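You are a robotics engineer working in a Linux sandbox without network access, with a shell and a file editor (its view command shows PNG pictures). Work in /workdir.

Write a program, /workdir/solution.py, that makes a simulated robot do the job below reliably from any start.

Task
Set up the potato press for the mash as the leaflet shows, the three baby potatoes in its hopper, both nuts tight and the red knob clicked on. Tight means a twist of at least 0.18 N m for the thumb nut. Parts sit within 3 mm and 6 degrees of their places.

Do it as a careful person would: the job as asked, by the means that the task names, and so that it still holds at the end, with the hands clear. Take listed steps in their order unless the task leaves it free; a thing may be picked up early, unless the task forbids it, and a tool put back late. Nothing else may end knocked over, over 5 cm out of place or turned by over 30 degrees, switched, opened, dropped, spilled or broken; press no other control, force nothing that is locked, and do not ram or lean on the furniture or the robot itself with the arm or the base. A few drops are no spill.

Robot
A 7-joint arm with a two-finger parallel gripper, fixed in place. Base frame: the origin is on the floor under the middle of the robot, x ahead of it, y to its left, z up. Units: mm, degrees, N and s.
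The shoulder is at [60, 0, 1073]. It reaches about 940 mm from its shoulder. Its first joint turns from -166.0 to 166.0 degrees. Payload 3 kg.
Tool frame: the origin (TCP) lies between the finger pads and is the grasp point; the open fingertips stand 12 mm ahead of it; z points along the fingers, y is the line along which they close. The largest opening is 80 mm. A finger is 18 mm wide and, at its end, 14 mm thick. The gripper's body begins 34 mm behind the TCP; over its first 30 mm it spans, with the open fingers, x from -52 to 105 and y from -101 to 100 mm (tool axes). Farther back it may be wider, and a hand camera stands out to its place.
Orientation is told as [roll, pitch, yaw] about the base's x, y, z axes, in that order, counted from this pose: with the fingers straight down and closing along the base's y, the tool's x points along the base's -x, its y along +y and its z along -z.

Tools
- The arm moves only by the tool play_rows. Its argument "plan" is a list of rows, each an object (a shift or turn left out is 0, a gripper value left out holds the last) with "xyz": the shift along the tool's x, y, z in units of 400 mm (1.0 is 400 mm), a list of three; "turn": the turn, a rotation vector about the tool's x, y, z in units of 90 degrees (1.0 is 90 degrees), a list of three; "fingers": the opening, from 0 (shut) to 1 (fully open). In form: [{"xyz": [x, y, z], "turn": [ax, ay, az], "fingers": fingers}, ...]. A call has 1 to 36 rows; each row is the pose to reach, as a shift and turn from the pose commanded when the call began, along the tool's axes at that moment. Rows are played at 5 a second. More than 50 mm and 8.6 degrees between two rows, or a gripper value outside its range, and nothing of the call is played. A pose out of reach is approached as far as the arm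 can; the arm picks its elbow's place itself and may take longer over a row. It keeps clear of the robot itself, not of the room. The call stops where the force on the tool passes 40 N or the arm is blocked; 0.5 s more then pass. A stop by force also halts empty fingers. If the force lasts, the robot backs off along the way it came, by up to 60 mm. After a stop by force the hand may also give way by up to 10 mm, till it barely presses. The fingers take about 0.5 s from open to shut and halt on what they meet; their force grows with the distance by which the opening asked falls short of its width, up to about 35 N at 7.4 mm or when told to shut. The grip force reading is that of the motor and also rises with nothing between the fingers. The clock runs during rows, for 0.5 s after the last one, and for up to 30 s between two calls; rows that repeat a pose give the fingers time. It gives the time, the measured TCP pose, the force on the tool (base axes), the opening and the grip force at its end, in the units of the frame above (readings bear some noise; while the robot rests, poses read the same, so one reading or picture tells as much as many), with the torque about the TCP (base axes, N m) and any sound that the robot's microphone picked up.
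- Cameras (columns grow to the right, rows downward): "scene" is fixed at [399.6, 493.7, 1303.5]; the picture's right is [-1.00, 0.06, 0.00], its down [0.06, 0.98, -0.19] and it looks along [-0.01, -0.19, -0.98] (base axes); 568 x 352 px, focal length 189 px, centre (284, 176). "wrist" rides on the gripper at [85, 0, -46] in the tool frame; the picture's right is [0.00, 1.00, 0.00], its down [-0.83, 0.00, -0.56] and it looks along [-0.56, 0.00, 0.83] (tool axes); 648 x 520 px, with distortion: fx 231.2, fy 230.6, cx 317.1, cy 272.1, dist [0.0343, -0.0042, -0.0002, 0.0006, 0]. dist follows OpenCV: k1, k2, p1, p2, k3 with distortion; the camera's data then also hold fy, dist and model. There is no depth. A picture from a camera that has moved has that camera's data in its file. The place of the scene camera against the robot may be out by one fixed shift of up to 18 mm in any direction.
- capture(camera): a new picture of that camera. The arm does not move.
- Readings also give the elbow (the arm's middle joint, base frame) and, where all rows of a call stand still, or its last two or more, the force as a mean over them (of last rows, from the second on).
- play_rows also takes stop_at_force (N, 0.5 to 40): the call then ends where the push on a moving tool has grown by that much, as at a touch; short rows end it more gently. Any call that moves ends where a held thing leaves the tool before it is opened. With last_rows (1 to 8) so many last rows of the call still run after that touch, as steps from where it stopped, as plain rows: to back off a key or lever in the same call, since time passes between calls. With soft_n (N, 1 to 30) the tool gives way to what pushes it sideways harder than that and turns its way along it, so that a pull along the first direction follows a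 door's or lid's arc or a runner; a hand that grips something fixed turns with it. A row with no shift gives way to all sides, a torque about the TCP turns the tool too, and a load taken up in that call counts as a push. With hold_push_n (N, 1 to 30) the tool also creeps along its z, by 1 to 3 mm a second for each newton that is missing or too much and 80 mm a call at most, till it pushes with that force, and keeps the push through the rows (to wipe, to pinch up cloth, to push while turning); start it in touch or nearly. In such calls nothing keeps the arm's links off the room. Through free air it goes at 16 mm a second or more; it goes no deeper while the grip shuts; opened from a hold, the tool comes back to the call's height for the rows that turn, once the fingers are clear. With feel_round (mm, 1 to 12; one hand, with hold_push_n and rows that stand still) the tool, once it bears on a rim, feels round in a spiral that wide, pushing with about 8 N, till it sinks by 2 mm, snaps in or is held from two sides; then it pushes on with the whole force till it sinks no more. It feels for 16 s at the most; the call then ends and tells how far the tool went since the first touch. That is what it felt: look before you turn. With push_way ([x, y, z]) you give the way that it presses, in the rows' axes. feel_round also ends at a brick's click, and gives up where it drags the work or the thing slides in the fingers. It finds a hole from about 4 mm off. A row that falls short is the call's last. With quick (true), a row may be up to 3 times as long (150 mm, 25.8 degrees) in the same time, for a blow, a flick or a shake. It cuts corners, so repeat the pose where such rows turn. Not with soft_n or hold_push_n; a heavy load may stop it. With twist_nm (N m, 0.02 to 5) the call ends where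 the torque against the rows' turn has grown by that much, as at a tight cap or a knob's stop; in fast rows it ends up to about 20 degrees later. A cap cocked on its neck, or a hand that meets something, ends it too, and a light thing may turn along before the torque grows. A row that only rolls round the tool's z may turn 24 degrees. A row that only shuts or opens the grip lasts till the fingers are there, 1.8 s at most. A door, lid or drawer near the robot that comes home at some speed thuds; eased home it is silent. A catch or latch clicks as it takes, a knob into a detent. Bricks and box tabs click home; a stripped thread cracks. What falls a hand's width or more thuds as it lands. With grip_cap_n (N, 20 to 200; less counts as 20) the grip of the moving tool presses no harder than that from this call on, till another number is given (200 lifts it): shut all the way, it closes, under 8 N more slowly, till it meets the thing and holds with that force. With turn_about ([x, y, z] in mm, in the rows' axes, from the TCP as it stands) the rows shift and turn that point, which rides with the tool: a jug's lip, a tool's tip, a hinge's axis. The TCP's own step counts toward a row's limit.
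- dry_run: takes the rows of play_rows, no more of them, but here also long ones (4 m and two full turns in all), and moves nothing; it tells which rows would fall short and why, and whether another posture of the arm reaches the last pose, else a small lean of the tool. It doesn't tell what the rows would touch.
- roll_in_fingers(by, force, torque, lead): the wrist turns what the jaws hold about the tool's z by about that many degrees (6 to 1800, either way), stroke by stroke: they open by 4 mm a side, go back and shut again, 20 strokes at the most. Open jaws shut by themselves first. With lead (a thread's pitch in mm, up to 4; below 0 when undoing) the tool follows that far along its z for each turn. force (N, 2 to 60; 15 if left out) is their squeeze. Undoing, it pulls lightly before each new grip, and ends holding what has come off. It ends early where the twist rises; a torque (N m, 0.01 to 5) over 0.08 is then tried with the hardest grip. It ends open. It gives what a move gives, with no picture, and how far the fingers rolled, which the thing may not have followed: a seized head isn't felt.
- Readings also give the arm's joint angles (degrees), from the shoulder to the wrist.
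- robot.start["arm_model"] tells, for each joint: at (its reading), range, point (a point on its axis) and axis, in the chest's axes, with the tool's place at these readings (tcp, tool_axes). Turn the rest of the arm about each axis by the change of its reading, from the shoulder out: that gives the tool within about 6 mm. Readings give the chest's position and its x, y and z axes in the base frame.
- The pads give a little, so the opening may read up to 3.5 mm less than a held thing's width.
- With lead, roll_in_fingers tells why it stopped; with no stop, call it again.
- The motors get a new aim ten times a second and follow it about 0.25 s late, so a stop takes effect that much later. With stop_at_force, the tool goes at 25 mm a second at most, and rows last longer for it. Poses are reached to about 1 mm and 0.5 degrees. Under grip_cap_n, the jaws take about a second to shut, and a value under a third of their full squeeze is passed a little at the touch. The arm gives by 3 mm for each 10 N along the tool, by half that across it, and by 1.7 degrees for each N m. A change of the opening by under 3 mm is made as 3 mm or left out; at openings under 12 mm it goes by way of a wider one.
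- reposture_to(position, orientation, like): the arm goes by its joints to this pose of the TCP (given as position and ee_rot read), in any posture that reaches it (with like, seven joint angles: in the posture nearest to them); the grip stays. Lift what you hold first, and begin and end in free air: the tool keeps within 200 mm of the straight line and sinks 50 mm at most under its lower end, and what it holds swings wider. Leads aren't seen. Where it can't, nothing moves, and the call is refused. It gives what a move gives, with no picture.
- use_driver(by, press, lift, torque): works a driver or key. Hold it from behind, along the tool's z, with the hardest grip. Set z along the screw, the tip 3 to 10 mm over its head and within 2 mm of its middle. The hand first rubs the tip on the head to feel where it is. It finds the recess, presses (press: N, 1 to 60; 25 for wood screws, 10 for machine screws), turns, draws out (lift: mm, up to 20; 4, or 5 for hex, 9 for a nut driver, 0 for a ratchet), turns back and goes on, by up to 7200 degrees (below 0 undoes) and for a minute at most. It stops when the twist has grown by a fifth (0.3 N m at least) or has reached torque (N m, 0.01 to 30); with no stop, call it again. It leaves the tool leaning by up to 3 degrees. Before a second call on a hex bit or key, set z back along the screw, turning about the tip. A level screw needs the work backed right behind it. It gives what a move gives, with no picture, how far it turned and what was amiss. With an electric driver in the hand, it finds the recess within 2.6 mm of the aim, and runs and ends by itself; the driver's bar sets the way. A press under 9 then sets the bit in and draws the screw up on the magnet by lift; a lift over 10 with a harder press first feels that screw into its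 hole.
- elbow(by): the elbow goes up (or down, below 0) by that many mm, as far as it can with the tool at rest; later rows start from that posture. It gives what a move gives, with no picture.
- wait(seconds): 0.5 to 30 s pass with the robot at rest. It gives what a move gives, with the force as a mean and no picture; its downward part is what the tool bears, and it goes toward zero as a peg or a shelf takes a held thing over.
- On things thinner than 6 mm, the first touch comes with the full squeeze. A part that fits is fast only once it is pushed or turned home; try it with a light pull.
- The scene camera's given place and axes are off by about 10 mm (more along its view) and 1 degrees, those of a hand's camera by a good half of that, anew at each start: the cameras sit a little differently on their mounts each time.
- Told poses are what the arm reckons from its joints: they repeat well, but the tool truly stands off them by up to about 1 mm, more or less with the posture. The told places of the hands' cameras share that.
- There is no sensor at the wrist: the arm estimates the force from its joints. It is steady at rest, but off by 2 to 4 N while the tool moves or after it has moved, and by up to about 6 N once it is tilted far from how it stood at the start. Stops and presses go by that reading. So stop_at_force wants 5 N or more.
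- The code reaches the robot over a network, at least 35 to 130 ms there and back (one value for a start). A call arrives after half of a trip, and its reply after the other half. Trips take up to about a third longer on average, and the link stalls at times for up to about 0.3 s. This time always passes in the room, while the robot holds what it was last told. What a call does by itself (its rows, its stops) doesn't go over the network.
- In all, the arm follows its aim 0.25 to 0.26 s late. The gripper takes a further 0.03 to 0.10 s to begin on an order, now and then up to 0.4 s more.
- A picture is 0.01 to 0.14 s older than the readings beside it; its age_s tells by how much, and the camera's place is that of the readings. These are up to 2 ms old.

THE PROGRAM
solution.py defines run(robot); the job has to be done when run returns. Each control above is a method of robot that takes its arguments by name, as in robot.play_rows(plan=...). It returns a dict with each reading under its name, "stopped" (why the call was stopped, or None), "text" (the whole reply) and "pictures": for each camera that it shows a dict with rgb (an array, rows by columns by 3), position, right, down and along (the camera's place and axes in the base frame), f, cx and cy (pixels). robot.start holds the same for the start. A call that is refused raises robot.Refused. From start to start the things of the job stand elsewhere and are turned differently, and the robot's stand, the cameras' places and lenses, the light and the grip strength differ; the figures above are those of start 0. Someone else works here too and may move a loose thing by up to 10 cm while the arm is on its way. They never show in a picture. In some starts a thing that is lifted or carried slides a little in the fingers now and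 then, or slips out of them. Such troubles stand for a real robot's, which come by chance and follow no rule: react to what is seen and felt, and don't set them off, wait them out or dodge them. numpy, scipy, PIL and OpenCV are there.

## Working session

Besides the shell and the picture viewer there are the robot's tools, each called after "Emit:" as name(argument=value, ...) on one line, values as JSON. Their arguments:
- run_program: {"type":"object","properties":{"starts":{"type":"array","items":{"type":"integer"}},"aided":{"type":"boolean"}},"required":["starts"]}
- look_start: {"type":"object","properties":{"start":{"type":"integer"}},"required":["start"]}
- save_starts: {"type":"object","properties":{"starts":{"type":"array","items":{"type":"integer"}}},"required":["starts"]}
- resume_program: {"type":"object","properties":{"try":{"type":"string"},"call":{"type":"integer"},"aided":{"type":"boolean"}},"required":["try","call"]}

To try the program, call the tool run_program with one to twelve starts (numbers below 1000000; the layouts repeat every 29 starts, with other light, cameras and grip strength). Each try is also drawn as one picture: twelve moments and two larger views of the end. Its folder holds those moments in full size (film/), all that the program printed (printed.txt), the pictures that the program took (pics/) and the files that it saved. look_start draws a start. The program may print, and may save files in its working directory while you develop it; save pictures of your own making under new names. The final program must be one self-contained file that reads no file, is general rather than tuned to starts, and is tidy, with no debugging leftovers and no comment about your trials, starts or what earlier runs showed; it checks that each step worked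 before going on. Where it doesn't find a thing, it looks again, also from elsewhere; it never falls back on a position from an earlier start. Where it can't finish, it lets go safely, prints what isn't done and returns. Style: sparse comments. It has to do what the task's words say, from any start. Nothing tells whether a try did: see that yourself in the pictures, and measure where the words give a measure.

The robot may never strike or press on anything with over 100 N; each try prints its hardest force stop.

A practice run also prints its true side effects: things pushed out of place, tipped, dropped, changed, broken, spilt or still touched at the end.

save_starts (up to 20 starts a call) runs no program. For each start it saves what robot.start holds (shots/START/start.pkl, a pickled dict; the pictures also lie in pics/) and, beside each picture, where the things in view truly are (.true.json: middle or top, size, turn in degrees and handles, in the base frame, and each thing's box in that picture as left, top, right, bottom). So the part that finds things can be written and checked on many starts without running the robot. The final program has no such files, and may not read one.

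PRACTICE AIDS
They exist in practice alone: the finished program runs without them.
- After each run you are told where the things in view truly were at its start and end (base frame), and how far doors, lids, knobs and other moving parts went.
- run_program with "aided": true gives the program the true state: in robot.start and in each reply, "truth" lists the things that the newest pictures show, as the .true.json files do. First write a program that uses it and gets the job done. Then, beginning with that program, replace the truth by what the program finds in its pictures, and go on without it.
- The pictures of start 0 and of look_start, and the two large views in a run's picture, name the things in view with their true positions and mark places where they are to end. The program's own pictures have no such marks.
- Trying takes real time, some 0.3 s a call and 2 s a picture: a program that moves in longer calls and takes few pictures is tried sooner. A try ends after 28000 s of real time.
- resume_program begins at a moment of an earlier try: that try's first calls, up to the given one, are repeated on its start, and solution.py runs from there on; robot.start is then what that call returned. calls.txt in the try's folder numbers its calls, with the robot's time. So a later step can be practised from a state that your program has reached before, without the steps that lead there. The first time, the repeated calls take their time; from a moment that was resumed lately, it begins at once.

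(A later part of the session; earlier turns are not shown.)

```bash
cd /workdir && wc -l src/*.py dbg.py dev.py && cat src/a_head.py src/b_shapes.py src/c_parts.py
```

```text
   84 src/a_head.py
   92 src/b_shapes.py
   73 src/c_parts.py
  183 src/d_view.py
   36 src/e_calib.py
  124 src/f_find.py
  119 src/m_arm.py
  165 src/n_plan.py
  289 src/p_job.py
  260 src/q_job.py
   26 dbg.py
   40 dev.py
 1491 total
"""Assemble the potato press: find each part with the hand camera, fit it, and check that it sits."""
import contextlib
import copy
import functools
import itertools
from dataclasses import dataclass

import cv2
import numpy as np
from scipy import ndimage
from scipy.optimize import least_squares
from scipy.spatial import ConvexHull, cKDTree
from scipy.spatial.transform import Rotation

X, Y, Z = np.eye(3)
FINGERS_DOWN = np.diag([-1.0, 1.0, -1.0])


def unit(v):
    v = np.asarray(v, float)
    return v / np.maximum(np.linalg.norm(v, axis=-1, keepdims=True), 1e-9)


def dot(a, b):
    return (a * b).sum(-1)


def turn(axis, degrees):
    return Rotation.from_rotvec(unit(axis) * degrees, degrees=True).as_matrix()


def turn_vector(R):
    return Rotation.from_matrix(R).as_rotvec(degrees=True)


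def angle(a, b):
    return np.degrees(np.arccos(np.clip(unit(a) @ unit(b), -1, 1)))


def swing(a, b):
    """The least rotation that takes direction a to direction b."""
    axis = np.cross(a, b)
    return turn(axis if np.linalg.norm(axis) > 1e-9 else X, angle(a, b))


def heading(v):
    return np.degrees(np.arctan2(v[1], v[0]))


def wrap(degrees):
    return (degrees + 180) % 360 - 180


class Pose:
    def __init__(self, t=(0, 0, 0), R=np.eye(3)):
        self.t, self.R = np.array(t, float), np.array(R, float)

    def __call__(self, points):
        return np.asarray(points, float) @ self.R.T + self.t

    def __matmul__(self, other):
        return Pose(self(other.t), self.R @ other.R)

    def local(self, points):
        return (np.asarray(points, float) - self.t) @ self.R

    def inverse(self):
        return Pose(-self.t @ self.R, self.R.T)

    def shifted(self, by):
        return Pose(self.t + by, self.R)

    def turned(self, R, about):
        return Pose(about + R @ (self.t - about), R @ self.R)

    @property
    def axis(self):
        return self.R[:, 2]


def level(pose):
    return Pose(pose.t, swing(pose.axis, Z) @ pose.R)


# ---------------------------------------------------------------- shapes of the parts

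class Solid:
    """A closed (radius, height) outline swept round z; with `box`, a block of those half sides."""

    def __init__(self, outline, at=(0, 0), box=None, oval=(1, 1)):
        self.outline, self.at, self.box, self.oval = np.array(outline, float), np.array([*at, 0.0]), box, oval
        self.low, self.high = self.outline[:, 1].min(), self.outline[:, 1].max()
        size = ((self.outline.max(0) - [0, self.low]) * 4 + 3).astype(int)
        self.section = np.zeros(size[::-1], np.uint8)
        cv2.fillPoly(self.section, [np.round((self.outline - [0, self.low]) * 4).astype(np.int32)], 1)

    def holds(self, points):
        x, y, z = np.moveaxis(points - self.at, -1, 0)
        if self.box:
            return (abs(x) < self.box[0]) & (abs(y) < self.box[1]) & (z > self.low) & (z < self.high)
        col = np.minimum(np.hypot(x / self.oval[0], y / self.oval[1]) * 4 + 0.5, self.section.shape[1] - 1).astype(int)
        row = np.clip((z - self.low) * 4 + 0.5, -1, self.section.shape[0] - 1).astype(int)
        return (self.section[row, col] > 0) & (z > self.low)

    def mesh(self, spacing):
        """Samples of the edges (point, direction, the normals of both faces, length) and of the faces (point, normal scaled by area)."""
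        if self.box:
            ring = np.array([[1, 1], [-1, 1], [-1, -1], [1, -1]]) * self.box
        else:
            count = int(np.clip(self.outline[:, 0].max() * 6.3 / spacing, 24, 72))
            a = np.arange(count) * 2 * np.pi / count
            ring = np.c_[np.cos(a), np.sin(a)] * self.oval
        grid = np.array([np.c_[ring * r, np.full(len(ring), z)] for r, z in self.outline]) + self.at
        beside, above = np.roll(grid, -1, 1), np.roll(grid, -1, 0)
        across = np.roll(above, -1, 1)
        span = np.cross(across - grid, above - beside)
        face = unit(span)
        rows = []
        for end, other in ((beside, np.roll(face, 1, 0)), (above, np.roll(face, 1, 1))):
            for p, q, a, b in zip(*(m.reshape(-1, 3) for m in (grid, end, face, other))):
                length = np.linalg.norm(q - p)
                if length > 0.05 and a.any() and b.any():
                    n = max(1, round(length / spacing))
                    rows += [np.r_[p + (q - p) * (k + 0.5) / n, unit(q - p), a, b, length / n] for k in range(n)]
        s, t = np.random.default_rng(0).uniform(0.15, 0.85, (2, 40, *grid.shape[:2], 1))
        spots = (grid * (1 - s) + beside * s) * (1 - t) + (above * (1 - s) + across * s) * t
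        return np.array(rows), np.c_[spots.reshape(-1, 3), np.tile(span.reshape(-1, 3), (40, 1))]


def tube(inner, outer, low, high, at=(0, 0)):
    return Solid([(inner, low), (outer, low), (outer, high), (inner, high)], at)


def block(half_x, half_y, low, high, at=(0, 0)):
    return Solid([(0, low), (1, low), (1, high), (0, high)], at, (half_x, half_y))


class Shape:
    """A part's solids, with its origin in the middle of its underside."""

    def __init__(self, solids, colour=None, spacing=3.0, round_=True):
        self.solids, self.colour, self.round = solids, colour, round_
        rows, faces = (np.vstack(part) for part in zip(*(s.mesh(spacing) for s in solids)))
        area = np.linalg.norm(faces[:, 3:], axis=1) * ~self.holds(faces[:, :3] + 0.9 * unit(faces[:, 3:]))
        faces = faces[np.random.default_rng(0).choice(len(faces), 400, p=area / area.sum())]
        self.skin, self.facing = faces[:, :3], unit(faces[:, 3:])
        points, a, b = rows[:, :3], rows[:, 6:9], rows[:, 9:12]
        joined = self.holds(points + 0.9 * a - 0.3 * b) | self.holds(points + 0.9 * b - 0.3 * a)
        rows = rows[~joined]
        self.points, self.along, self.face_a, self.face_b = np.split(rows[:, :12], 4, axis=1)
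        self.length = rows[:, 12]
        self.outward = unit(self.face_a + self.face_b)
        self.sharp = (self.face_a * self.face_b).sum(1) < 0.45
        self.height = self.points[:, 2].max()
        self.middle = Z * self.height / 2
        self.radius = np.hypot(*self.points[:, :2].T).max()
        self.reach = np.linalg.norm(self.points - self.middle, axis=1).max()
        grid = np.mgrid[-self.radius:self.radius:3, -self.radius:self.radius:3, 1:self.height:3].reshape(3, -1).T
        self.cloud = np.vstack([self.points, grid[self.holds(grid)]])

    def holds(self, points):
        return np.any([s.holds(points) for s in self.solids], axis=0)

    def hides(self, points, eye):
        """Whether the shape stands between these points and the eye (all in its own frame)."""
        way = unit(eye - points)
        nearest = ((self.middle - points) * way).sum(1)
        miss = np.linalg.norm(points + nearest[:, None] * way - self.middle, axis=1)
        near = np.flatnonzero((miss < self.reach) & (nearest > -self.reach))
        hidden = np.zeros(len(points), bool)
        if len(near):
            steps = np.maximum(nearest[near] - self.reach, 0.8)[:, None] + np.arange(0, 2 * self.reach, 2.0)
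            hidden[near] = self.holds(points[near, None] + steps[..., None] * way[near, None]).any(1)
        return hidden


# Sizes in mm. Heights on the stand count from the board.
POST_X, PLATE_TOP, POST_STEP, POST_TOP = 76.0, 13.8, 157.3, 178.4
BOARD_HALF, BOARD_THICK, BOARD_LEVEL = np.array([417.0, 143.5]), 12.0, 792.0
ENDS = ((POST_X, 0), (-POST_X, 0))
POST = [(0, 12.6), (5.3, 12.6), (5.3, POST_STEP), (2.9, POST_STEP), (2.9, POST_TOP - 0.5), (2.4, POST_TOP), (0, POST_TOP)]

SHAPES = {
    'stand': Shape([block(93.9, 66.3, 0, 12.6)] + [Solid(POST, at) for at in ENDS], 'green', 4, False),
    'bowl': Shape([Solid([(0, 0), (38, 0), (41, 5), (55.7, 30), (58.6, 47), (55.5, 47), (52.6, 31), (37, 5), (0, 5)])],
                  'white', 5),
    'spacer': Shape([tube(6.4, 10.3, 0, 56)], 'black', 2.5),
    'cradle': Shape([tube(41.8, 53.8, 0, 10)] + [tube(6.8, 13.3, 0, 10, at) for at in ENDS]
                    + [block(7, 8.5, 0, 10, (x, 0)) for x in (-59, 59)], 'green', 3, False),
    'hopper': Shape([Solid([(36, 0), (40, 0), (40, 8), (46.4, 8), (46.4, 74.2), (44.2, 74.2), (44.2, 12), (36, 12)])],
                    'dull steel', 4),
    'disc': Shape([Solid([(0, 0), (42, 0), (42, 3), (3.5, 3), (3.5, 25), (0, 25)])], 'steel', 3),
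    'potato': Shape([Solid([(16 * np.sin(a), 14.5 - 14.5 * np.cos(a)) for a in np.linspace(0, np.pi, 11)], oval=(1.14, 0.97))],
                    'potato', 3, False),
    'plunger': Shape([Solid([(0, 0), (41.9, 0), (41.9, 8.4), (41, 9.2), (6, 9.2), (6, 90.4), (4.3, 92.1), (0, 92.1)])],
                     'steel', 3),
    'bar': Shape([tube(11.5, 18, 0, 11.6)] + [tube(3.3, 12, 0, 11.6, at) for at in ENDS]
                 + [block(27, 8.8, 0, 11.6, (x, 0)) for x in (-41, 41)], 'green', 3, False),
    'bush': Shape([Solid([(6.5, 0), (9.6, 0), (9.6, 10.5), (15, 10.5), (15, 19), (6.5, 19)])], 'white', 2),
    'nut': Shape([Solid([(3, 0), (7.3, 0), (7.3, 4.4), (13.2, 4.4), (13.2, 14.1), (3, 14.1)])], 'brass', 2),
    'knob': Shape([Solid([(6, 0), (20.4, 0), (20.8, 13.3), (18.9, 19), (14.7, 23), (7, 26), (0, 26.5), (0, 14), (6, 14)])],
                  'red', 2.5),
}



# Lowest and highest tones (see `tones`), counted from those of the wooden board.
USUAL_WOOD = np.array([0.0, -0.39, 4.77])
COLOURS = {
    'white': ((-0.06, 0.17, -0.4), (0.06, 0.5, 1.2)),
    'black': ((-0.08, -0.05, -3.0), (0.1, 0.55, -0.55)),
    'steel': ((-0.05, 0.17, -0.8), (0.07, 0.47, 0.6)),
    'dull steel': ((-0.05, -0.1, -1.5), (0.08, 0.45, -0.15)),
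    'potato': ((-0.24, -0.35, -1.5), (-0.09, 0.12, 0.8)),
    'brass': ((-0.65, -1.4, -2.0), (-0.17, -0.35, 0.3)),
    'red': ((0.4, -0.3, -1.6), (1.4, 0.5, 0.6)),
    'green': ((-0.85, 0.08, -2.0), (-0.25, 0.42, 0.3)),
}

# How many there are of each part, in the order of searching, and the least match that counts as seeing it.
PARTS = {'cradle': 1, 'bar': 1, 'knob': 1, 'nut': 2, 'potato': 3, 'bowl': 1, 'plunger': 1, 'disc': 1, 'hopper': 1,
         'spacer': 2, 'bush': 1}
LEAST_MATCH = {'stand': 0.3, 'cradle': 0.38, 'bar': 0.38, 'knob': 0.35, 'nut': 0.22, 'potato': 0.2, 'bowl': 0.35,
               'plunger': 0.38, 'disc': 0.33, 'hopper': 0.24, 'spacer': 0.35, 'bush': 0.36}


@dataclass
class Step:
    """Where a part's underside belongs, from which height it threads in, and how far it may slide there by itself."""
    kind: str
    seat: tuple
    entry: float
    fall: float = 3.0


TIGHT = 0.18
STEPS = [
    Step('bowl', (0, 0, PLATE_TOP), 20),
    *[Step('spacer', (*at, PLATE_TOP), POST_TOP, 95) for at in ENDS],
    Step('cradle', (0, 0, 69.8), POST_TOP),
    Step('hopper', (0, 0, 71.8), 80),
    Step('disc', (0, 0, 83.8), 146, 15),
    *[Step('potato', (0, 0, 87), 146, 62) for _ in range(3)],
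    Step('plunger', (0, 0, 116.5), 146),
    Step('bar', (0, 0, POST_STEP), 210),
    Step('bush', (0, 0, 158.4), 210),
    *[Step('nut', (*at, 169), POST_TOP, 12) for at in ENDS],
    Step('knob', (0, 0, 199), 210, 12),
]
```

```bash
cd /workdir && cat src/p_job.py
```

```text
# ---------------------------------------------------------------- looking, taking and putting down

class Mishap(Exception):
    """Something went wrong that another attempt may put right."""


def looking_at(target, distance, yaw, tilt=0.0):
    """The tool pose whose camera looks at a point from that distance."""
    R = pointing(yaw, tilt)
    return Pose(target - R @ (np.array([85, 0, -46]) + distance * np.array([-0.562, 0, 0.827])), R)


def way_out(tool):
    """The steepest direction in which the open fingers slide off a part."""
    return unit(Z - tool.R[2, 1] * tool.R[:, 1])


def fit_in_hand(shape, held, view):
    pose = refine(shape, view.tool @ held, [view], [0.5, 0.4, 0.5, 0.7, 0.7, 0.5], (), (5, 3, 2), view.tool.R, pivot=held.inverse().t)
    return view.tool.inverse() @ pose


class Bench:
    """The arm, and what is known of the things on the table."""

    def __init__(self, robot):
        self.robot, self.arm = robot, Arm(robot)
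        self.mount, self.wood, self.board, self.stand = Pose(), USUAL_WOOD, None, None
        self.things, self.overview = [], []
        self.load = self.hold = self.held = self.seen_held = None

    @property
    def outward(self):
        return heading(self.board.R[:, 1])

    def look(self):
        picture = self.robot.capture(camera='wrist')['pictures']['wrist']
        return View(picture, self.arm.pose, self.arm.opening, self.mount, self.wood)

    def relief(self, without=None, extra=()):
        return Relief(self.board, [t for t in self.things if t is not without and t is not self.load] + list(extra))

    def others(self, thing):
        return [(t.shape, t.pose) for t in self.things
                if t is not thing and np.linalg.norm((t.pose.t - thing.pose.t)[:2]) < 200]

    def move(self, goal, **options):
        """Go to a pose, and go on if the load is reported lost while it is still felt."""
        for _ in range(4):
            if self.arm.move(goal, **options):
                return
            if not (self.holding() and 'left the tool' in (self.arm.reply['stopped'] or '')):
                break
            note('false alarm', self.arm.opening, self.arm.reply['grip_force'])
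        raise Mishap(self.arm.reply['stopped'] or 'a pose was out of reach')

    def travel(self, goal, opening=None):
        """Go to a pose over the top of all that is in the way."""
        relief, start = self.relief(), self.arm.pose
        load = self.held(self.load.shape.cloud) if self.load else np.zeros((0, 3))
        height = max(start.t[2], goal.t[2])
        for _ in range(4):
            up, over = (within_reach(Pose([*p.t[:2], height], p.R)) for p in (start, goal))
            rise = relief.rise(Postures(glide(up, over, 15, 5)), max(self.arm.opening, opening or 0), load)[1].max()
            if rise < -10:
                break
            height += rise + 16
        if height > start.t[2] + 2:
            self.move(up, settle=0)
        if self.arm.elbow_astray:
            self.move(within_reach(up.shifted(25 * Z)), settle=0)
            self.arm.raise_elbow()
            note('elbow', self.arm.reply['joint angles'])
        if height > goal.t[2] + 2:
            self.move(over, opening=opening, settle=0)
            opening = None
        self.move(goal, opening=opening)

    def look_at(self, target, distance, yaw, tilt=0.0):
        self.travel(within_reach(looking_at(target, distance, self.outward + yaw, tilt)), 80)
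        return self.look()

    def stand_hints(self):
        for name, picture in self.robot.start['pictures'].items():
            yield green_patch(View(picture, self.arm.pose if name == 'wrist' else None))
        for azimuth in (90, 45, 0, -45):
            self.arm.move(Pose(turn(Z, azimuth) @ [450, 0, BOARD_LEVEL + 300], pointing(azimuth)))
            yield green_patch(self.look())

    def find_stand(self):
        shape = SHAPES['stand']
        for hint in (hint for hint in self.stand_hints() if hint is not None):
            azimuth = heading(hint - ARM_SHOULDER)
            self.arm.move(within_reach(looking_at(hint + 50 * Z, 330, azimuth)))
            frame = Pose([*hint[:2], BOARD_LEVEL])
            found = search(shape, [self.look()], frame, frame(np.mgrid[-30:31:60, -30:31:60, 0:1].reshape(3, -1).T))
            if found and found[0][0] > LEAST_MATCH['stand']:
                self.board = min(spun(shape, found[0][1]), key=lambda p: abs(wrap(heading(p.R[:, 1]) - azimuth)))
                self.stand = Thing('stand', self.board, True)
                self.things.append(self.stand)
                note('stand', found[0][0], self.board.t, self.outward)
                return
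        raise Mishap('the stand is not to be seen')

    def sweep(self, height=260, back=50):
        views = []
        for u in (370, 185, 0, -185, -370):
            self.travel(within_reach(Pose(self.board((u, -back, height)), pointing(self.outward))), 80)
            views.append(self.look())
        return views

    def survey(self):
        """Calibrate the hand camera, measure the stand and find the parts."""
        views = self.sweep()
        for yaw, tilt, target, distance in ((-70, 0, (0, 0, 60), 330), (0, -22, (0, 0, 130), 260), (0, 22, (0, -40, 60), 290),
                                            (80, 0, (0, -20, 60), 330), (170, 0, (0, -60, 60), 330), (170, 25, (0, -20, 60), 290)):
            self.arm.move(within_reach(looking_at(self.board(target), distance, self.outward + yaw, tilt)))
            views.append(self.look())
        self.mount = calibrate(views)
        for view in views:
            view.camera = view.told @ self.mount
        self.board = self.stand.pose = refine(self.stand.shape, self.board, views, [20, 20, 9, 0.01, 0.01, 9], reaches=(9, 6, 4, 3, 2, 2))
        wood = self.board(np.mgrid[-400:400:20, -130:130:20, 0:1].reshape(3, -1).T)
        self.wood = np.median(np.vstack([sample(v.tones, v.project(wood[v.shows(wood, 6)])) for v in views[:5]]), axis=0)
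        for view in views:
            view.wood = self.wood
        note('stand', self.board.t, self.outward, match(self.stand.shape, self.board, views)[0] * 100, self.wood * 100)
        self.take_stock(views[:5])

    def missing(self, kind):
        return PARTS[kind] - sum(t.kind == kind for t in self.things)

    def take_stock(self, views):
        """Forget the loose parts that are no longer where they were, and search for those that are missing."""
        self.overview = views
        for thing in [t for t in self.things if not t.seated]:
            near = nearest_views(views, thing.middle)
            thing.pose = settle(thing.shape, thing.pose, near, self.board, self.others(thing))
            if match(thing.shape, thing.pose, near, self.others(thing))[0] < LEAST_MATCH[thing.kind]:
                note('gone', thing.kind)
                self.things.remove(thing)
        spots = self.board(np.mgrid[-480:601:60, -125:176:60, 0:1].reshape(3, -1).T)
        for attitudes, kind in itertools.product((standing, fallen), PARTS):
            if self.missing(kind):
                others = [(t.shape, t.pose) for t in self.things]
                for score, pose in search(SHAPES[kind], views, self.board, spots, others, attitudes):
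                    thing = Thing(kind, pose)
                    if score > LEAST_MATCH[kind] and self.missing(kind) and all(overlap(thing, t) < 0.3 for t in self.things):
                        self.things.append(thing)
                        note('found', kind, round(score * 100), self.board.local(thing.middle), angle(pose.axis, Z), error(self, thing, views))

    def take(self, thing, pick):
        """Look at a part from close by, grasp it and lift it."""
        grasp, back, planned = thing.pose.inverse() @ pick.tool, way_out(pick.tool), thing.middle
        self.travel(pick.tool.shifted(65 * back), pick.hold.width + 2 * pick.hold.play)
        view, others = self.look(), self.others(thing)
        views = [view] + (nearest_views(self.overview, planned) if angle(thing.pose.axis, Z) > 1 else [])
        thing.pose = settle(thing.shape, thing.pose, views, self.board, others, (6, 4, 3, 2))
        score = match(thing.shape, thing.pose, [view], others)[0]
        note('relook', round(score * 100), thing.middle - planned, error(self, thing, [view]))
        if score < 0.7 * LEAST_MATCH[thing.kind] or np.linalg.norm(thing.middle - planned) > 5:
            raise Mishap(f'the {thing.kind} has moved')
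        tool = thing.pose @ grasp
        self.move(tool.shifted(25 * back), settle=0)
        self.arm.move(tool, stop_at_force=10)
        if np.linalg.norm(self.arm.pose.t - tool.t) > 3:
            raise Mishap(f'the hand met something on its way to the {thing.kind}')
        self.close_softly() if thing.kind == 'potato' else self.arm.fingers(0)
        note('closed', self.arm.opening, self.arm.reply['grip_force'], tool.local(self.arm.pose.t))
        if self.arm.opening < 1.5 or abs(self.arm.opening - pick.hold.width) > 5:
            raise Mishap(f'the fingers missed the {thing.kind}')
        tool = self.arm.pose
        thing.pose = thing.pose.shifted(tool.R[:, 1] * -tool.local(thing.pose(grasp.t))[1])
        if thing.kind != 'potato':
            view, slack = self.look(), [2, 2, 0.15, 0.3, 0.3, 0.01 if thing.shape.round else 3]
            thing.pose = refine(thing.shape, thing.pose, [view], slack, others, (8, 5, 3, 2))
            note('gripped', round(100 * match(thing.shape, thing.pose, [view], others)[0]), error(self, thing, [view]))
            if match(thing.shape, thing.pose, [view], others)[0] < 0.4 * LEAST_MATCH[thing.kind]:
                raise Mishap(f'the {thing.kind} is not held as planned')
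            self.seen_held = fit_in_hand(thing.shape, tool.inverse() @ thing.pose, view)
        self.load, self.hold, self.held = thing, pick.hold, tool.inverse() @ thing.pose
        self.move(tool.shifted(50 * Z), step=20)

    def close_softly(self):
        """Close in on soft food a little at a time; the jaws only make such small changes by way of a wider opening."""
        for opening in np.arange(36, 25, -0.55):
            self.arm.fingers(opening)
            if self.arm.reply['grip_force'] > 1.8:
                return
            self.arm.fingers(opening + 4)
        raise Mishap('the fingers missed the potato')

    def check_load(self):
        """Look at the load and follow it if it has slid in the fingers."""
        self.check_grip()
        if self.load.kind == 'potato':
            return
        view, thing = self.look(), self.load
        shape, now = thing.shape, fit_in_hand(thing.shape, self.seen_held, view)
        score = match(shape, view.tool @ now, [view])[0]
        by_the_wall = abs(self.held(shape.middle)[1]) > 20
        turns = lattice([-3, 0, 3] if by_the_wall else [0], np.arange(-18, 19, 3), np.arange(-9, 10, 3) if by_the_wall else [0])
        shifts = lattice(np.arange(-9, 10, 1.5), [0], np.arange(-6, 13, 1.5))
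        better, pose = find_near(shape, view.tool @ self.seen_held, [view], view.tool.R, self.held.inverse().t, shifts, turns,
                                 [2, 0.7, 2, 2, 4, 3 if by_the_wall else 0.7])
        slid = better > 1.2 * score + 0.03
        note('in hand', round(score * 100), round(better * 100), 'SLID' if slid else '', (view.tool.inverse() @ pose if slid else now)(shape.middle) - self.seen_held(shape.middle),
             turn_vector((view.tool.inverse() @ pose if slid else now).R @ self.seen_held.R.T), self.arm.opening, self.arm.reply['grip_force'], end=' ')
        if slid:
            score, now = better, view.tool.inverse() @ pose
        if score < 0.35 * LEAST_MATCH[thing.kind]:
            raise Mishap(f'the {thing.kind} is askew in the fingers')
        self.held, self.seen_held = now @ self.seen_held.inverse() @ self.held, now
        thing.pose = view.tool @ self.held
        note(error(self, thing, [view], view.tool.R))

    def lower(self, place, feeling=False):
        """Bring the load down to a place; False if it catches on the way."""
        goal = place @ self.held.inverse()
        for attempt in range(3 if feeling else 2):
            if attempt == 2:
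                self.feel_round()
                goal = Pose([*self.arm.pose.t[:2], min(goal.t[2], self.arm.pose.t[2])], goal.R)
            self.arm.move(goal, stop_at_force=8, step=4)
            note('down', self.arm.pose.t[2] - goal.t[2], (self.arm.reply['stopped'] or '')[:40], self.arm.reply.get('heard', ''))
            self.check_grip()
            if self.arm.pose.t[2] - goal.t[2] < 2:
                return True
        return False

    def feel_round(self):
        start = self.arm.pose
        self.arm.read(self.robot.play_rows(plan=[{}] * 5, hold_push_n=6, feel_round=4, push_way=(-Z @ start.R).tolist()))
        note('felt', self.arm.pose.t - start.t, (self.arm.reply['stopped'] or '')[:70])

    def holding(self):
        return self.load is not None and self.arm.opening > max(self.hold.width - 7, 1.5) and self.arm.reply['grip_force'] > 0.7

    def check_grip(self):
        if not self.holding():
            raise Mishap(f'the {self.load.kind} has slipped out')

    def release(self):
        thing, tool = self.load, self.arm.pose
        thing.pose = tool @ self.held
        self.arm.fingers(self.arm.opening + 8)
        if self.arm.reply.get('heard'): note('released', self.arm.reply['heard'])
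        self.load = None
        self.move(tool.shifted(60 * way_out(tool)), step=20)

    def free_places(self, thing):
        """Places on the board at which a thing stands clear of all others and can be taken from above."""
        relief = self.relief(thing, self.finished(STEPS))
        spots = self.board(np.mgrid[-380:381:20, -120:121:20, 0:1].reshape(3, -1).T)
        gaps = cKDTree(np.vstack([t.pose(t.shape.points) for t in self.things if t is not thing])[:, :2]).query(spots[:, :2])[0]
        u, v, _ = abs(self.board.local(spots)).T
        room = np.minimum(gaps - 15, np.minimum(BOARD_HALF[0] - u, BOARD_HALF[1] - v) - 8) - thing.shape.radius
        hold = HOLDS[thing.kind][0]
        held = Pose(hold.at, pointing(0)).inverse()
        rated = []
        for spot, spare in zip(spots[room > 0], room[room > 0]):
            places = [Pose(spot, self.board.R @ turn(Z, spin)) for spin in range(0, 360, 30)]
            rated.append((put_choice(held, hold, places, hold.give, relief).cost - min(spare, 30) / 60, places))
        rated.sort(key=lambda entry: entry[0])
        return [place for cost, places in rated[:8] if cost < np.inf for place in places]

    def finished(self, steps):
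        return [Thing(step.kind, self.stand.pose @ Pose(step.seat), True) for step in steps]

    def park(self, thing):
        """Stand a part, held already or not, at a free place on the board."""
        places = self.free_places(thing)
        if places and not self.load:
            pick = plan_transfer(thing, places, 4, self.relief(thing))
            if pick:
                self.take(thing, pick)
        choice = self.load and places and put_choice(self.held, self.hold, places, 4, self.relief())
        if not choice or choice.cost == np.inf:
            raise Mishap(f'there is no way to set the {thing.kind} down')
        place = choice.tool @ self.held
        note('parking', thing.kind, self.board.local(place.t))
        self.travel(choice.tool.shifted(15 * Z))
        self.check_load()
        if not self.lower(level(Pose(place.t, (self.arm.pose @ self.held).R))):
            raise Mishap(f'the {thing.kind} does not go down')
        self.release()
        thing.pose = settle(thing.shape, place, [self.look()], self.board, self.others(thing), (8, 6, 4, 3, 2))
```

```bash
cd /workdir && cat src/q_job.py; cat dbg.py; cat lg.sh; cat mk.sh
```

```text
# ---------------------------------------------------------------- the job

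class Job(Bench):
    def seated(self, kind):
        return [t for t in self.things if t.kind == kind and t.seated]

    @property
    def rod_top(self):
        plunger = self.seated('plunger')[0]
        return plunger.pose(Z * plunger.shape.height)

    def places(self, step):
        """The poses at which the step's part may be let go."""
        seat = self.stand.pose @ Pose(step.seat)
        if step.kind == 'potato':
            ring = [seat @ Pose(R=turn(Z, a)) @ Pose(23 * Y) for a in range(0, 360, 10)]
            gaps = np.array([min([np.linalg.norm((t.pose.t - p.t)[:2]) for t in self.seated('potato')], default=0) for p in ring])
            return [q for p, gap in zip(ring, gaps) if gap >= min(gaps.max() - 1.5, 42) for q in spun(SHAPES['potato'], p)]
        if step.kind == 'knob':
            seat.t = self.rod_top + Z
        return spun(SHAPES[step.kind], seat.shifted(Z * (12 if step.kind == 'nut' else 0.4)))

    def clear_the_way(self):
        """Move the parts that the growing press would put out of the hand's reach."""
        kinds = [step.kind for step in STEPS]
        for thing in [t for t in self.things if not t.seated]:
            due = len(kinds) - kinds[::-1].index(thing.kind) - 1
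            still_loose = [t for t in self.things if t is not thing and t.kind not in kinds[:due]]
            picks = pick_choices(thing, Relief(self.board, still_loose + self.finished(STEPS[:due])))
            if np.linalg.norm(self.board.local(thing.middle)[:2]) < 170 and (not picks or picks[0].cost > 1):
                note('===== clear', thing.kind, picks[0].cost if picks else None)
                try:
                    self.park(thing)
                except Mishap as mishap:
                    self.recover(mishap)

    def fetch(self, step):
        loose = [t for t in self.things if t.kind == step.kind and not t.seated]
        if not loose:
            raise Mishap(f'the {step.kind} is not to be seen')
        for parked in (False, True):
            picks = [(plan_transfer(t, self.places(step), step.fall, self.relief(t), step.kind == 'nut'), t) for t in loose
                     if t.shape.radius > 25 or angle(t.pose.axis, Z) < 6]
            picks = sorted([entry for entry in picks if entry[0]], key=lambda entry: entry[0].cost)
            if picks:
                pick, thing = picks[0]
                note('pick', self.board.local(thing.middle), 'lean', angle(pick.tool.axis, -Z), 'cost', pick.cost)
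                return self.take(thing, pick)
            if not parked:
                self.park(max(loose, key=lambda t: len(pick_choices(t, self.relief(t)))))
        raise Mishap(f'there is no way to take the {step.kind}')

    def hover(self, step):
        """Carry the load to just over its entry and return the place that it is to go down to."""
        choice = put_choice(self.held, self.hold, self.places(step), step.fall, self.relief())
        if choice.cost == np.inf:
            raise Mishap(f'the {step.kind} is held the wrong way')
        place = choice.tool @ self.held
        if step.kind == 'nut':
            yaw = heading(place.t - ARM_SHOULDER) + TWIST_MIDDLE + 90
            place = Pose(place.t, pointing(yaw) @ self.held.R)
        over = place.shifted(Z * max(self.stand.pose.t[2] + step.entry + 8 - place.t[2], 8))
        if step.kind in ('bar', 'bush', 'knob'):
            over.t = self.rod_top + 8 * Z
        self.travel(over @ self.held.inverse())
        self.check_load()
        self.move(over @ self.held.inverse())
        return over, place

    def insert(self, step):
        """Thread the load in and let go of it once it is seen to have come down straight."""
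        for attempt in range(4):
            over, place = self.hover(step)
            if step.kind in ('bar', 'bush'):
                if not self.lower(over.shifted(-22 * Z), attempt > 0):
                    continue
                self.move(Pose([*place.t[:2], self.stand.pose.t[2] + POST_TOP + 3], place.R) @ self.held.inverse(), step=3)
            if self.lower(place, attempt > 0):
                self.check_load()
                corners = self.load.shape.points
                if step.kind == 'potato' or np.linalg.norm(self.load.pose(corners) - place(corners), axis=1).max() < 6:
                    return self.release()
        raise Mishap(f'the {step.kind} does not go in')

    def check_seat(self, thing, seat):
        """Record a part as seated if it is seen at its seat, from one side or another."""
        shape, others = thing.shape, self.others(thing)
        seat = min(spun(shape, seat), key=lambda p: np.linalg.norm(turn_vector(p.R @ thing.pose.R.T)))
        thing.pose, views = seat, []
        for yaw in (None, -60, 60):
            views.append(self.look() if yaw is None else self.look_at(seat(shape.middle), 260 - 0.6 * self.board.local(seat.t)[2], yaw))
            pose = refine(shape, seat, views, [1, 1, 0.5, 0.7, 0.7, 0.01 if shape.round else 1], others, (5, 3, 2, 2))
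            score, off = match(shape, pose, views, others)[0], seat.local(pose(shape.middle)) - shape.middle
            note('seat', round(score * 100), off, angle(pose.axis, Z), 'true', truly(self, thing, views, seat))
            if score > 0.8 * LEAST_MATCH[thing.kind] and np.linalg.norm(off) < 2.8:
                thing.seated = True
                return
        tilts = np.arange(-24, 25, 8)
        thing.seated = False
        thing.pose = find_near(shape, seat, views[1:], np.eye(3), shape.middle, lattice(*[np.arange(-18, 19, 3)] * 2, np.arange(0, 25, 3)),
                               lattice(tilts, tilts, [0] if shape.round else tilts), [3] * 6, others)[1]
        raise Mishap(f'the {thing.kind} does not sit')

    def measure_plunger(self, thing):
        """Find how the plunger has come to rest on the potatoes, for its rod has to go through what follows."""
        views = [self.look_at(self.stand.pose((0, 0, 195)), 150, yaw) for yaw in (-45, 45)]
        others = self.others(thing)
        score, thing.pose = find_near(thing.shape, thing.pose, views, np.eye(3), np.zeros(3), lattice([0], [0], np.arange(-6, 20, 2)),
                                      lattice(*[np.arange(-9, 10, 3)] * 2, [0]), [2, 2, 4, 3, 3, 0.01], others)
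        note('plunger', round(100 * score), self.stand.pose.local(thing.pose((0, 0, 92))), angle(thing.pose.axis, Z), error(self, thing, views))
        if score < 0.7 * LEAST_MATCH['plunger']:
            raise Mishap('the plunger is not in the hopper')

    def count_potatoes(self):
        """Find the potatoes that lie in the hopper."""
        self.travel(Pose(self.stand.pose((0, 70, 215)), pointing(self.outward)), 80)
        view, shape = self.look(), SHAPES['potato']
        walls = [(t.shape, t.pose) for t in self.seated('hopper')]
        shifts = np.mgrid[-32:33:1.5, -32:33:1.5, 0:1].reshape(3, -1).T
        shifts = shifts[np.linalg.norm(shifts, axis=1) < 32]
        poses = [self.stand.pose @ Pose((0, 0, 87), turn(Z, yaw)) for yaw in range(0, 180, 30)]
        scores = np.array([match(shape, pose, [view], shifts=shifts) for pose in poses])
        self.things = [t for t in self.things if t not in self.seated('potato')]
        for _ in range(PARTS['potato']):
            k, n = np.unravel_index(scores.argmax(), scores.shape)
            pose = refine(shape, poses[k].shifted(shifts[n]), [view], [3, 3, 0.5, 0.1, 0.1, 20], walls)
            score = match(shape, pose, [view], walls)[0]
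            note('potato in hopper', round(score * 100), self.stand.pose.local(pose(shape.middle)), error(self, Thing('potato', pose), [view]))
            if score < 0.6 * LEAST_MATCH['potato']:
                break
            self.things.append(Thing('potato', pose, True))
            scores[:, np.linalg.norm(shifts - shifts[n], axis=1) < 22] = 0
        return len(self.seated('potato'))

    def fit_potato(self, step):
        thing, before = self.load, len(self.seated('potato'))
        self.insert(step)
        thing.seated = True
        if self.count_potatoes() <= before:
            raise Mishap('the potato is not in the hopper')

    def fit_plunger(self, step):
        thing = self.load
        self.insert(step)
        self.measure_plunger(thing)
        thing.seated = True

    def fit_plainly(self, step):
        thing = self.load
        self.insert(step)
        self.check_seat(thing, self.stand.pose @ Pose(step.seat))

    def load_height(self):
        return self.stand.pose.local((self.arm.pose @ self.held).t)[2]

    def roll(self, degrees, step, **options):
        count = int(np.ceil(abs(degrees) / step))
        plan = [{'turn': [0, 0, degrees * (k + 1) / count / 90]} for k in range(count)]
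        self.arm.read(self.robot.play_rows(plan=plan, **options))
        return self.arm.reply['moment'][2]

    def start_nut(self):
        """Set the nut on the tip of its post and turn it till the thread holds it."""
        self.arm.move(self.arm.pose.shifted(Z * (POST_TOP - 7 - self.load_height())), stop_at_force=5, step=1)
        note('nut touch', self.load_height(), self.arm.force)
        self.feel_round()
        note('nut felt', self.load_height())
        for _ in range(2):
            self.roll(100, 12, hold_push_n=4)
        note('nut turned', self.load_height(), self.arm.opening)
        start = self.arm.pose
        self.arm.move(start.shifted(5 * Z), stop_at_force=6, step=0.7)
        note('nut pulled', self.arm.pose.t - start.t, self.arm.force)
        self.check_grip()
        if self.arm.pose.t[2] - start.t[2] > 3.5:
            return False
        self.arm.move(start, step=1)
        return True

    def tighten(self):
        """Turn the seated nut on with the full grip until the wrist feels enough twist."""
        self.arm.move(Pose(self.arm.pose.t, pointing(heading(self.arm.pose.t - ARM_SHOULDER) + TWIST_MIDDLE + 40)))
        idle = np.mean([self.roll(2.5, 3) for _ in range(8)])
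        self.arm.fingers(0)
        self.check_grip()
        twists = []
        while len(twists) < 30 and (len(twists) < 4 or np.mean(twists[-4:]) < TIGHT + 0.1):
            twists.append(self.roll(2.5, 3) - idle)
        note('tighten', round(idle * 100), np.round(np.array(twists) * 100), self.arm.reply.get('heard', ''))
        return np.mean(twists[-6:]) > TIGHT + 0.03

    def fit_nut(self, step):
        thing = self.load
        self.hover(step)
        if not self.start_nut():
            raise Mishap('the nut does not take the thread')
        thing.pose, thing.seated = self.stand.pose @ Pose(step.seat), True
        for _ in range(6):
            self.arm.read(self.robot.roll_in_fingers(by=720, force=15, torque=0.3, lead=1.0))
            note('rolled', self.load_height(), self.arm.reply.get('fingers rolled'), self.arm.reply['stopped'], self.arm.reply.get('heard', ''))
            if self.arm.reply['stopped']:
                if self.tighten():
                    break
                self.arm.fingers(self.hold.width + 12)
        else:
            raise Mishap('the nut does not get tight')
        self.release()
        self.check_seat(thing, self.stand.pose @ Pose(step.seat))

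    def fit_knob(self, step):
        thing = self.load
        _, place = self.hover(step)
        self.arm.move(place.shifted(-20 * Z) @ self.held.inverse(), stop_at_force=5, step=1)
        note('knob touch', self.load_height())
        for force in (10, 15, 20, 25, 30):
            self.arm.read(self.robot.play_rows(plan=[{}] * 8, hold_push_n=force, push_way=(-Z @ self.arm.pose.R).tolist()))
            note('knob', force, self.load_height(), self.arm.reply.get('heard', ''), self.arm.opening)
            if 'snap' in self.arm.reply.get('heard', ''):
                break
        else:
            raise Mishap('the knob does not click')
        self.release()
        self.check_seat(thing, thing.pose)

    def recover(self, mishap):
        note('MISHAP', mishap, sounds(self.arm))
        if self.holding() and not self.load.seated:
            self.arm.move(self.arm.pose.shifted(40 * Z), step=10)
            self.park(self.load)
        else:
            self.load = None
            self.arm.fingers(min(self.arm.opening + 10, 80))
            self.arm.move(self.arm.pose.shifted(50 * way_out(self.arm.pose)), step=10)
        self.take_stock(self.sweep())

    def carry_out(self, step):
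        special = {'potato': self.fit_potato, 'plunger': self.fit_plunger, 'nut': self.fit_nut, 'knob': self.fit_knob}
        fit = special.get(step.kind, self.fit_plainly)
        for _ in range(4):
            note('=====', step.kind, 't', self.arm.reply['time_s'])
            try:
                self.fetch(step)
                return fit(step)
            except Mishap as mishap:
                self.recover(mishap)
        raise Mishap(f'the {step.kind} could not be fitted')


def run(robot):
    job, left = Job(robot), list(STEPS)
    try:
        job.find_stand()
        job.survey()
        job.clear_the_way()
        while left:
            job.carry_out(left[0])
            left.pop(0)
    except (Mishap, robot.Refused) as trouble:
        print(f'Stopped, as {trouble}. Not done:', ', '.join(step.kind for step in left))
    job.arm.move(within_reach(job.arm.pose.shifted(60 * Z)))


import pickle, time
np.set_printoptions(suppress=True, precision=1, linewidth=200)
NAMES={'catch bowl':'bowl','black spacer':'spacer','hopper cradle':'cradle','steel hopper':'hopper','ricing disc':'disc','boiled baby potato':'potato','plunger':'plunger','cross bar':'bar','guide bush':'bush','thumb nut':'nut','palm knob':'knob','press stand':'stand'}
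META=[]
def note(*a,end='\n'):
    with open('log.txt','a') as f: print('[%d]'%len(META),*[round(float(x),1) if isinstance(x,(float,np.floating)) else x for x in a],file=f,end=end)
def look(self):
    r=self.robot.capture(camera='wrist')
    v=View(r['pictures']['wrist'], self.arm.pose, self.arm.opening, self.mount, self.wood); v.truth=r.get('truth')
    P=lambda p: None if p is None else (p.t,p.R)
    META.append(dict(tool=P(self.arm.pose),opening=self.arm.opening,mount=P(self.mount),wood=self.wood,board=P(self.board),things=[(t.kind,P(t.pose),t.seated) for t in self.things],load=self.things.index(self.load) if self.load in self.things else None,held=P(self.held),seen_held=P(self.seen_held),truth=v.truth,time=r.get('time_s'),joints=self.arm.reply['joint angles']))
    pickle.dump(META,open('meta.pkl','wb'))
    return v
Bench.look=look
def _true(thing,views):
    c=[t for v in views for t in getattr(v,'truth',None) or [] if NAMES.get(t['name'])==thing.kind]
    return min(c,key=lambda t:np.linalg.norm(t['centre']-thing.middle)) if c else None
def error(job,thing,views,R=np.eye(3)):
    t=_true(thing,views)
    return '' if t is None else 'ERR %s t%d'%((t['centre']-thing.middle)@R,t['tilt'])
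def truly(job,thing,views,seat):
    t=_true(thing,views)
    return '' if t is None else '%s t%d'%(seat.local(t['centre'])-thing.shape.middle,t['tilt'])
def sounds(arm): return {k:v for k,v in arm.reply.items() if k not in ('text','time_s','position','ee_rot','wrist_force','joint angles','elbow','chest position','chest axes','pictures','truth',"joints allow a turn about the tool's z of")}
#!/bin/bash
# short digest of a batch
for d in runs/$1_*; do echo "## $d $(tail -1 $d/calls.txt) $(cut -c1-200 $d/printed.txt | tail -2)"; grep -E "MISHAP|SLID|false alarm|parking|clear|gone|felt \[|elbow" $d/log.txt | grep -v "sank and bears" | sed -e "s/{'stopped': /{/" -e 's/  */ /g' -e "s/'mean force.*'opening'/op/" -e "s/; the commanded pose is now the measured one//g"| cut -c1-${2:-140}; done
#!/bin/bash
cat src/*.py dbg.py $1 > solution.py
```

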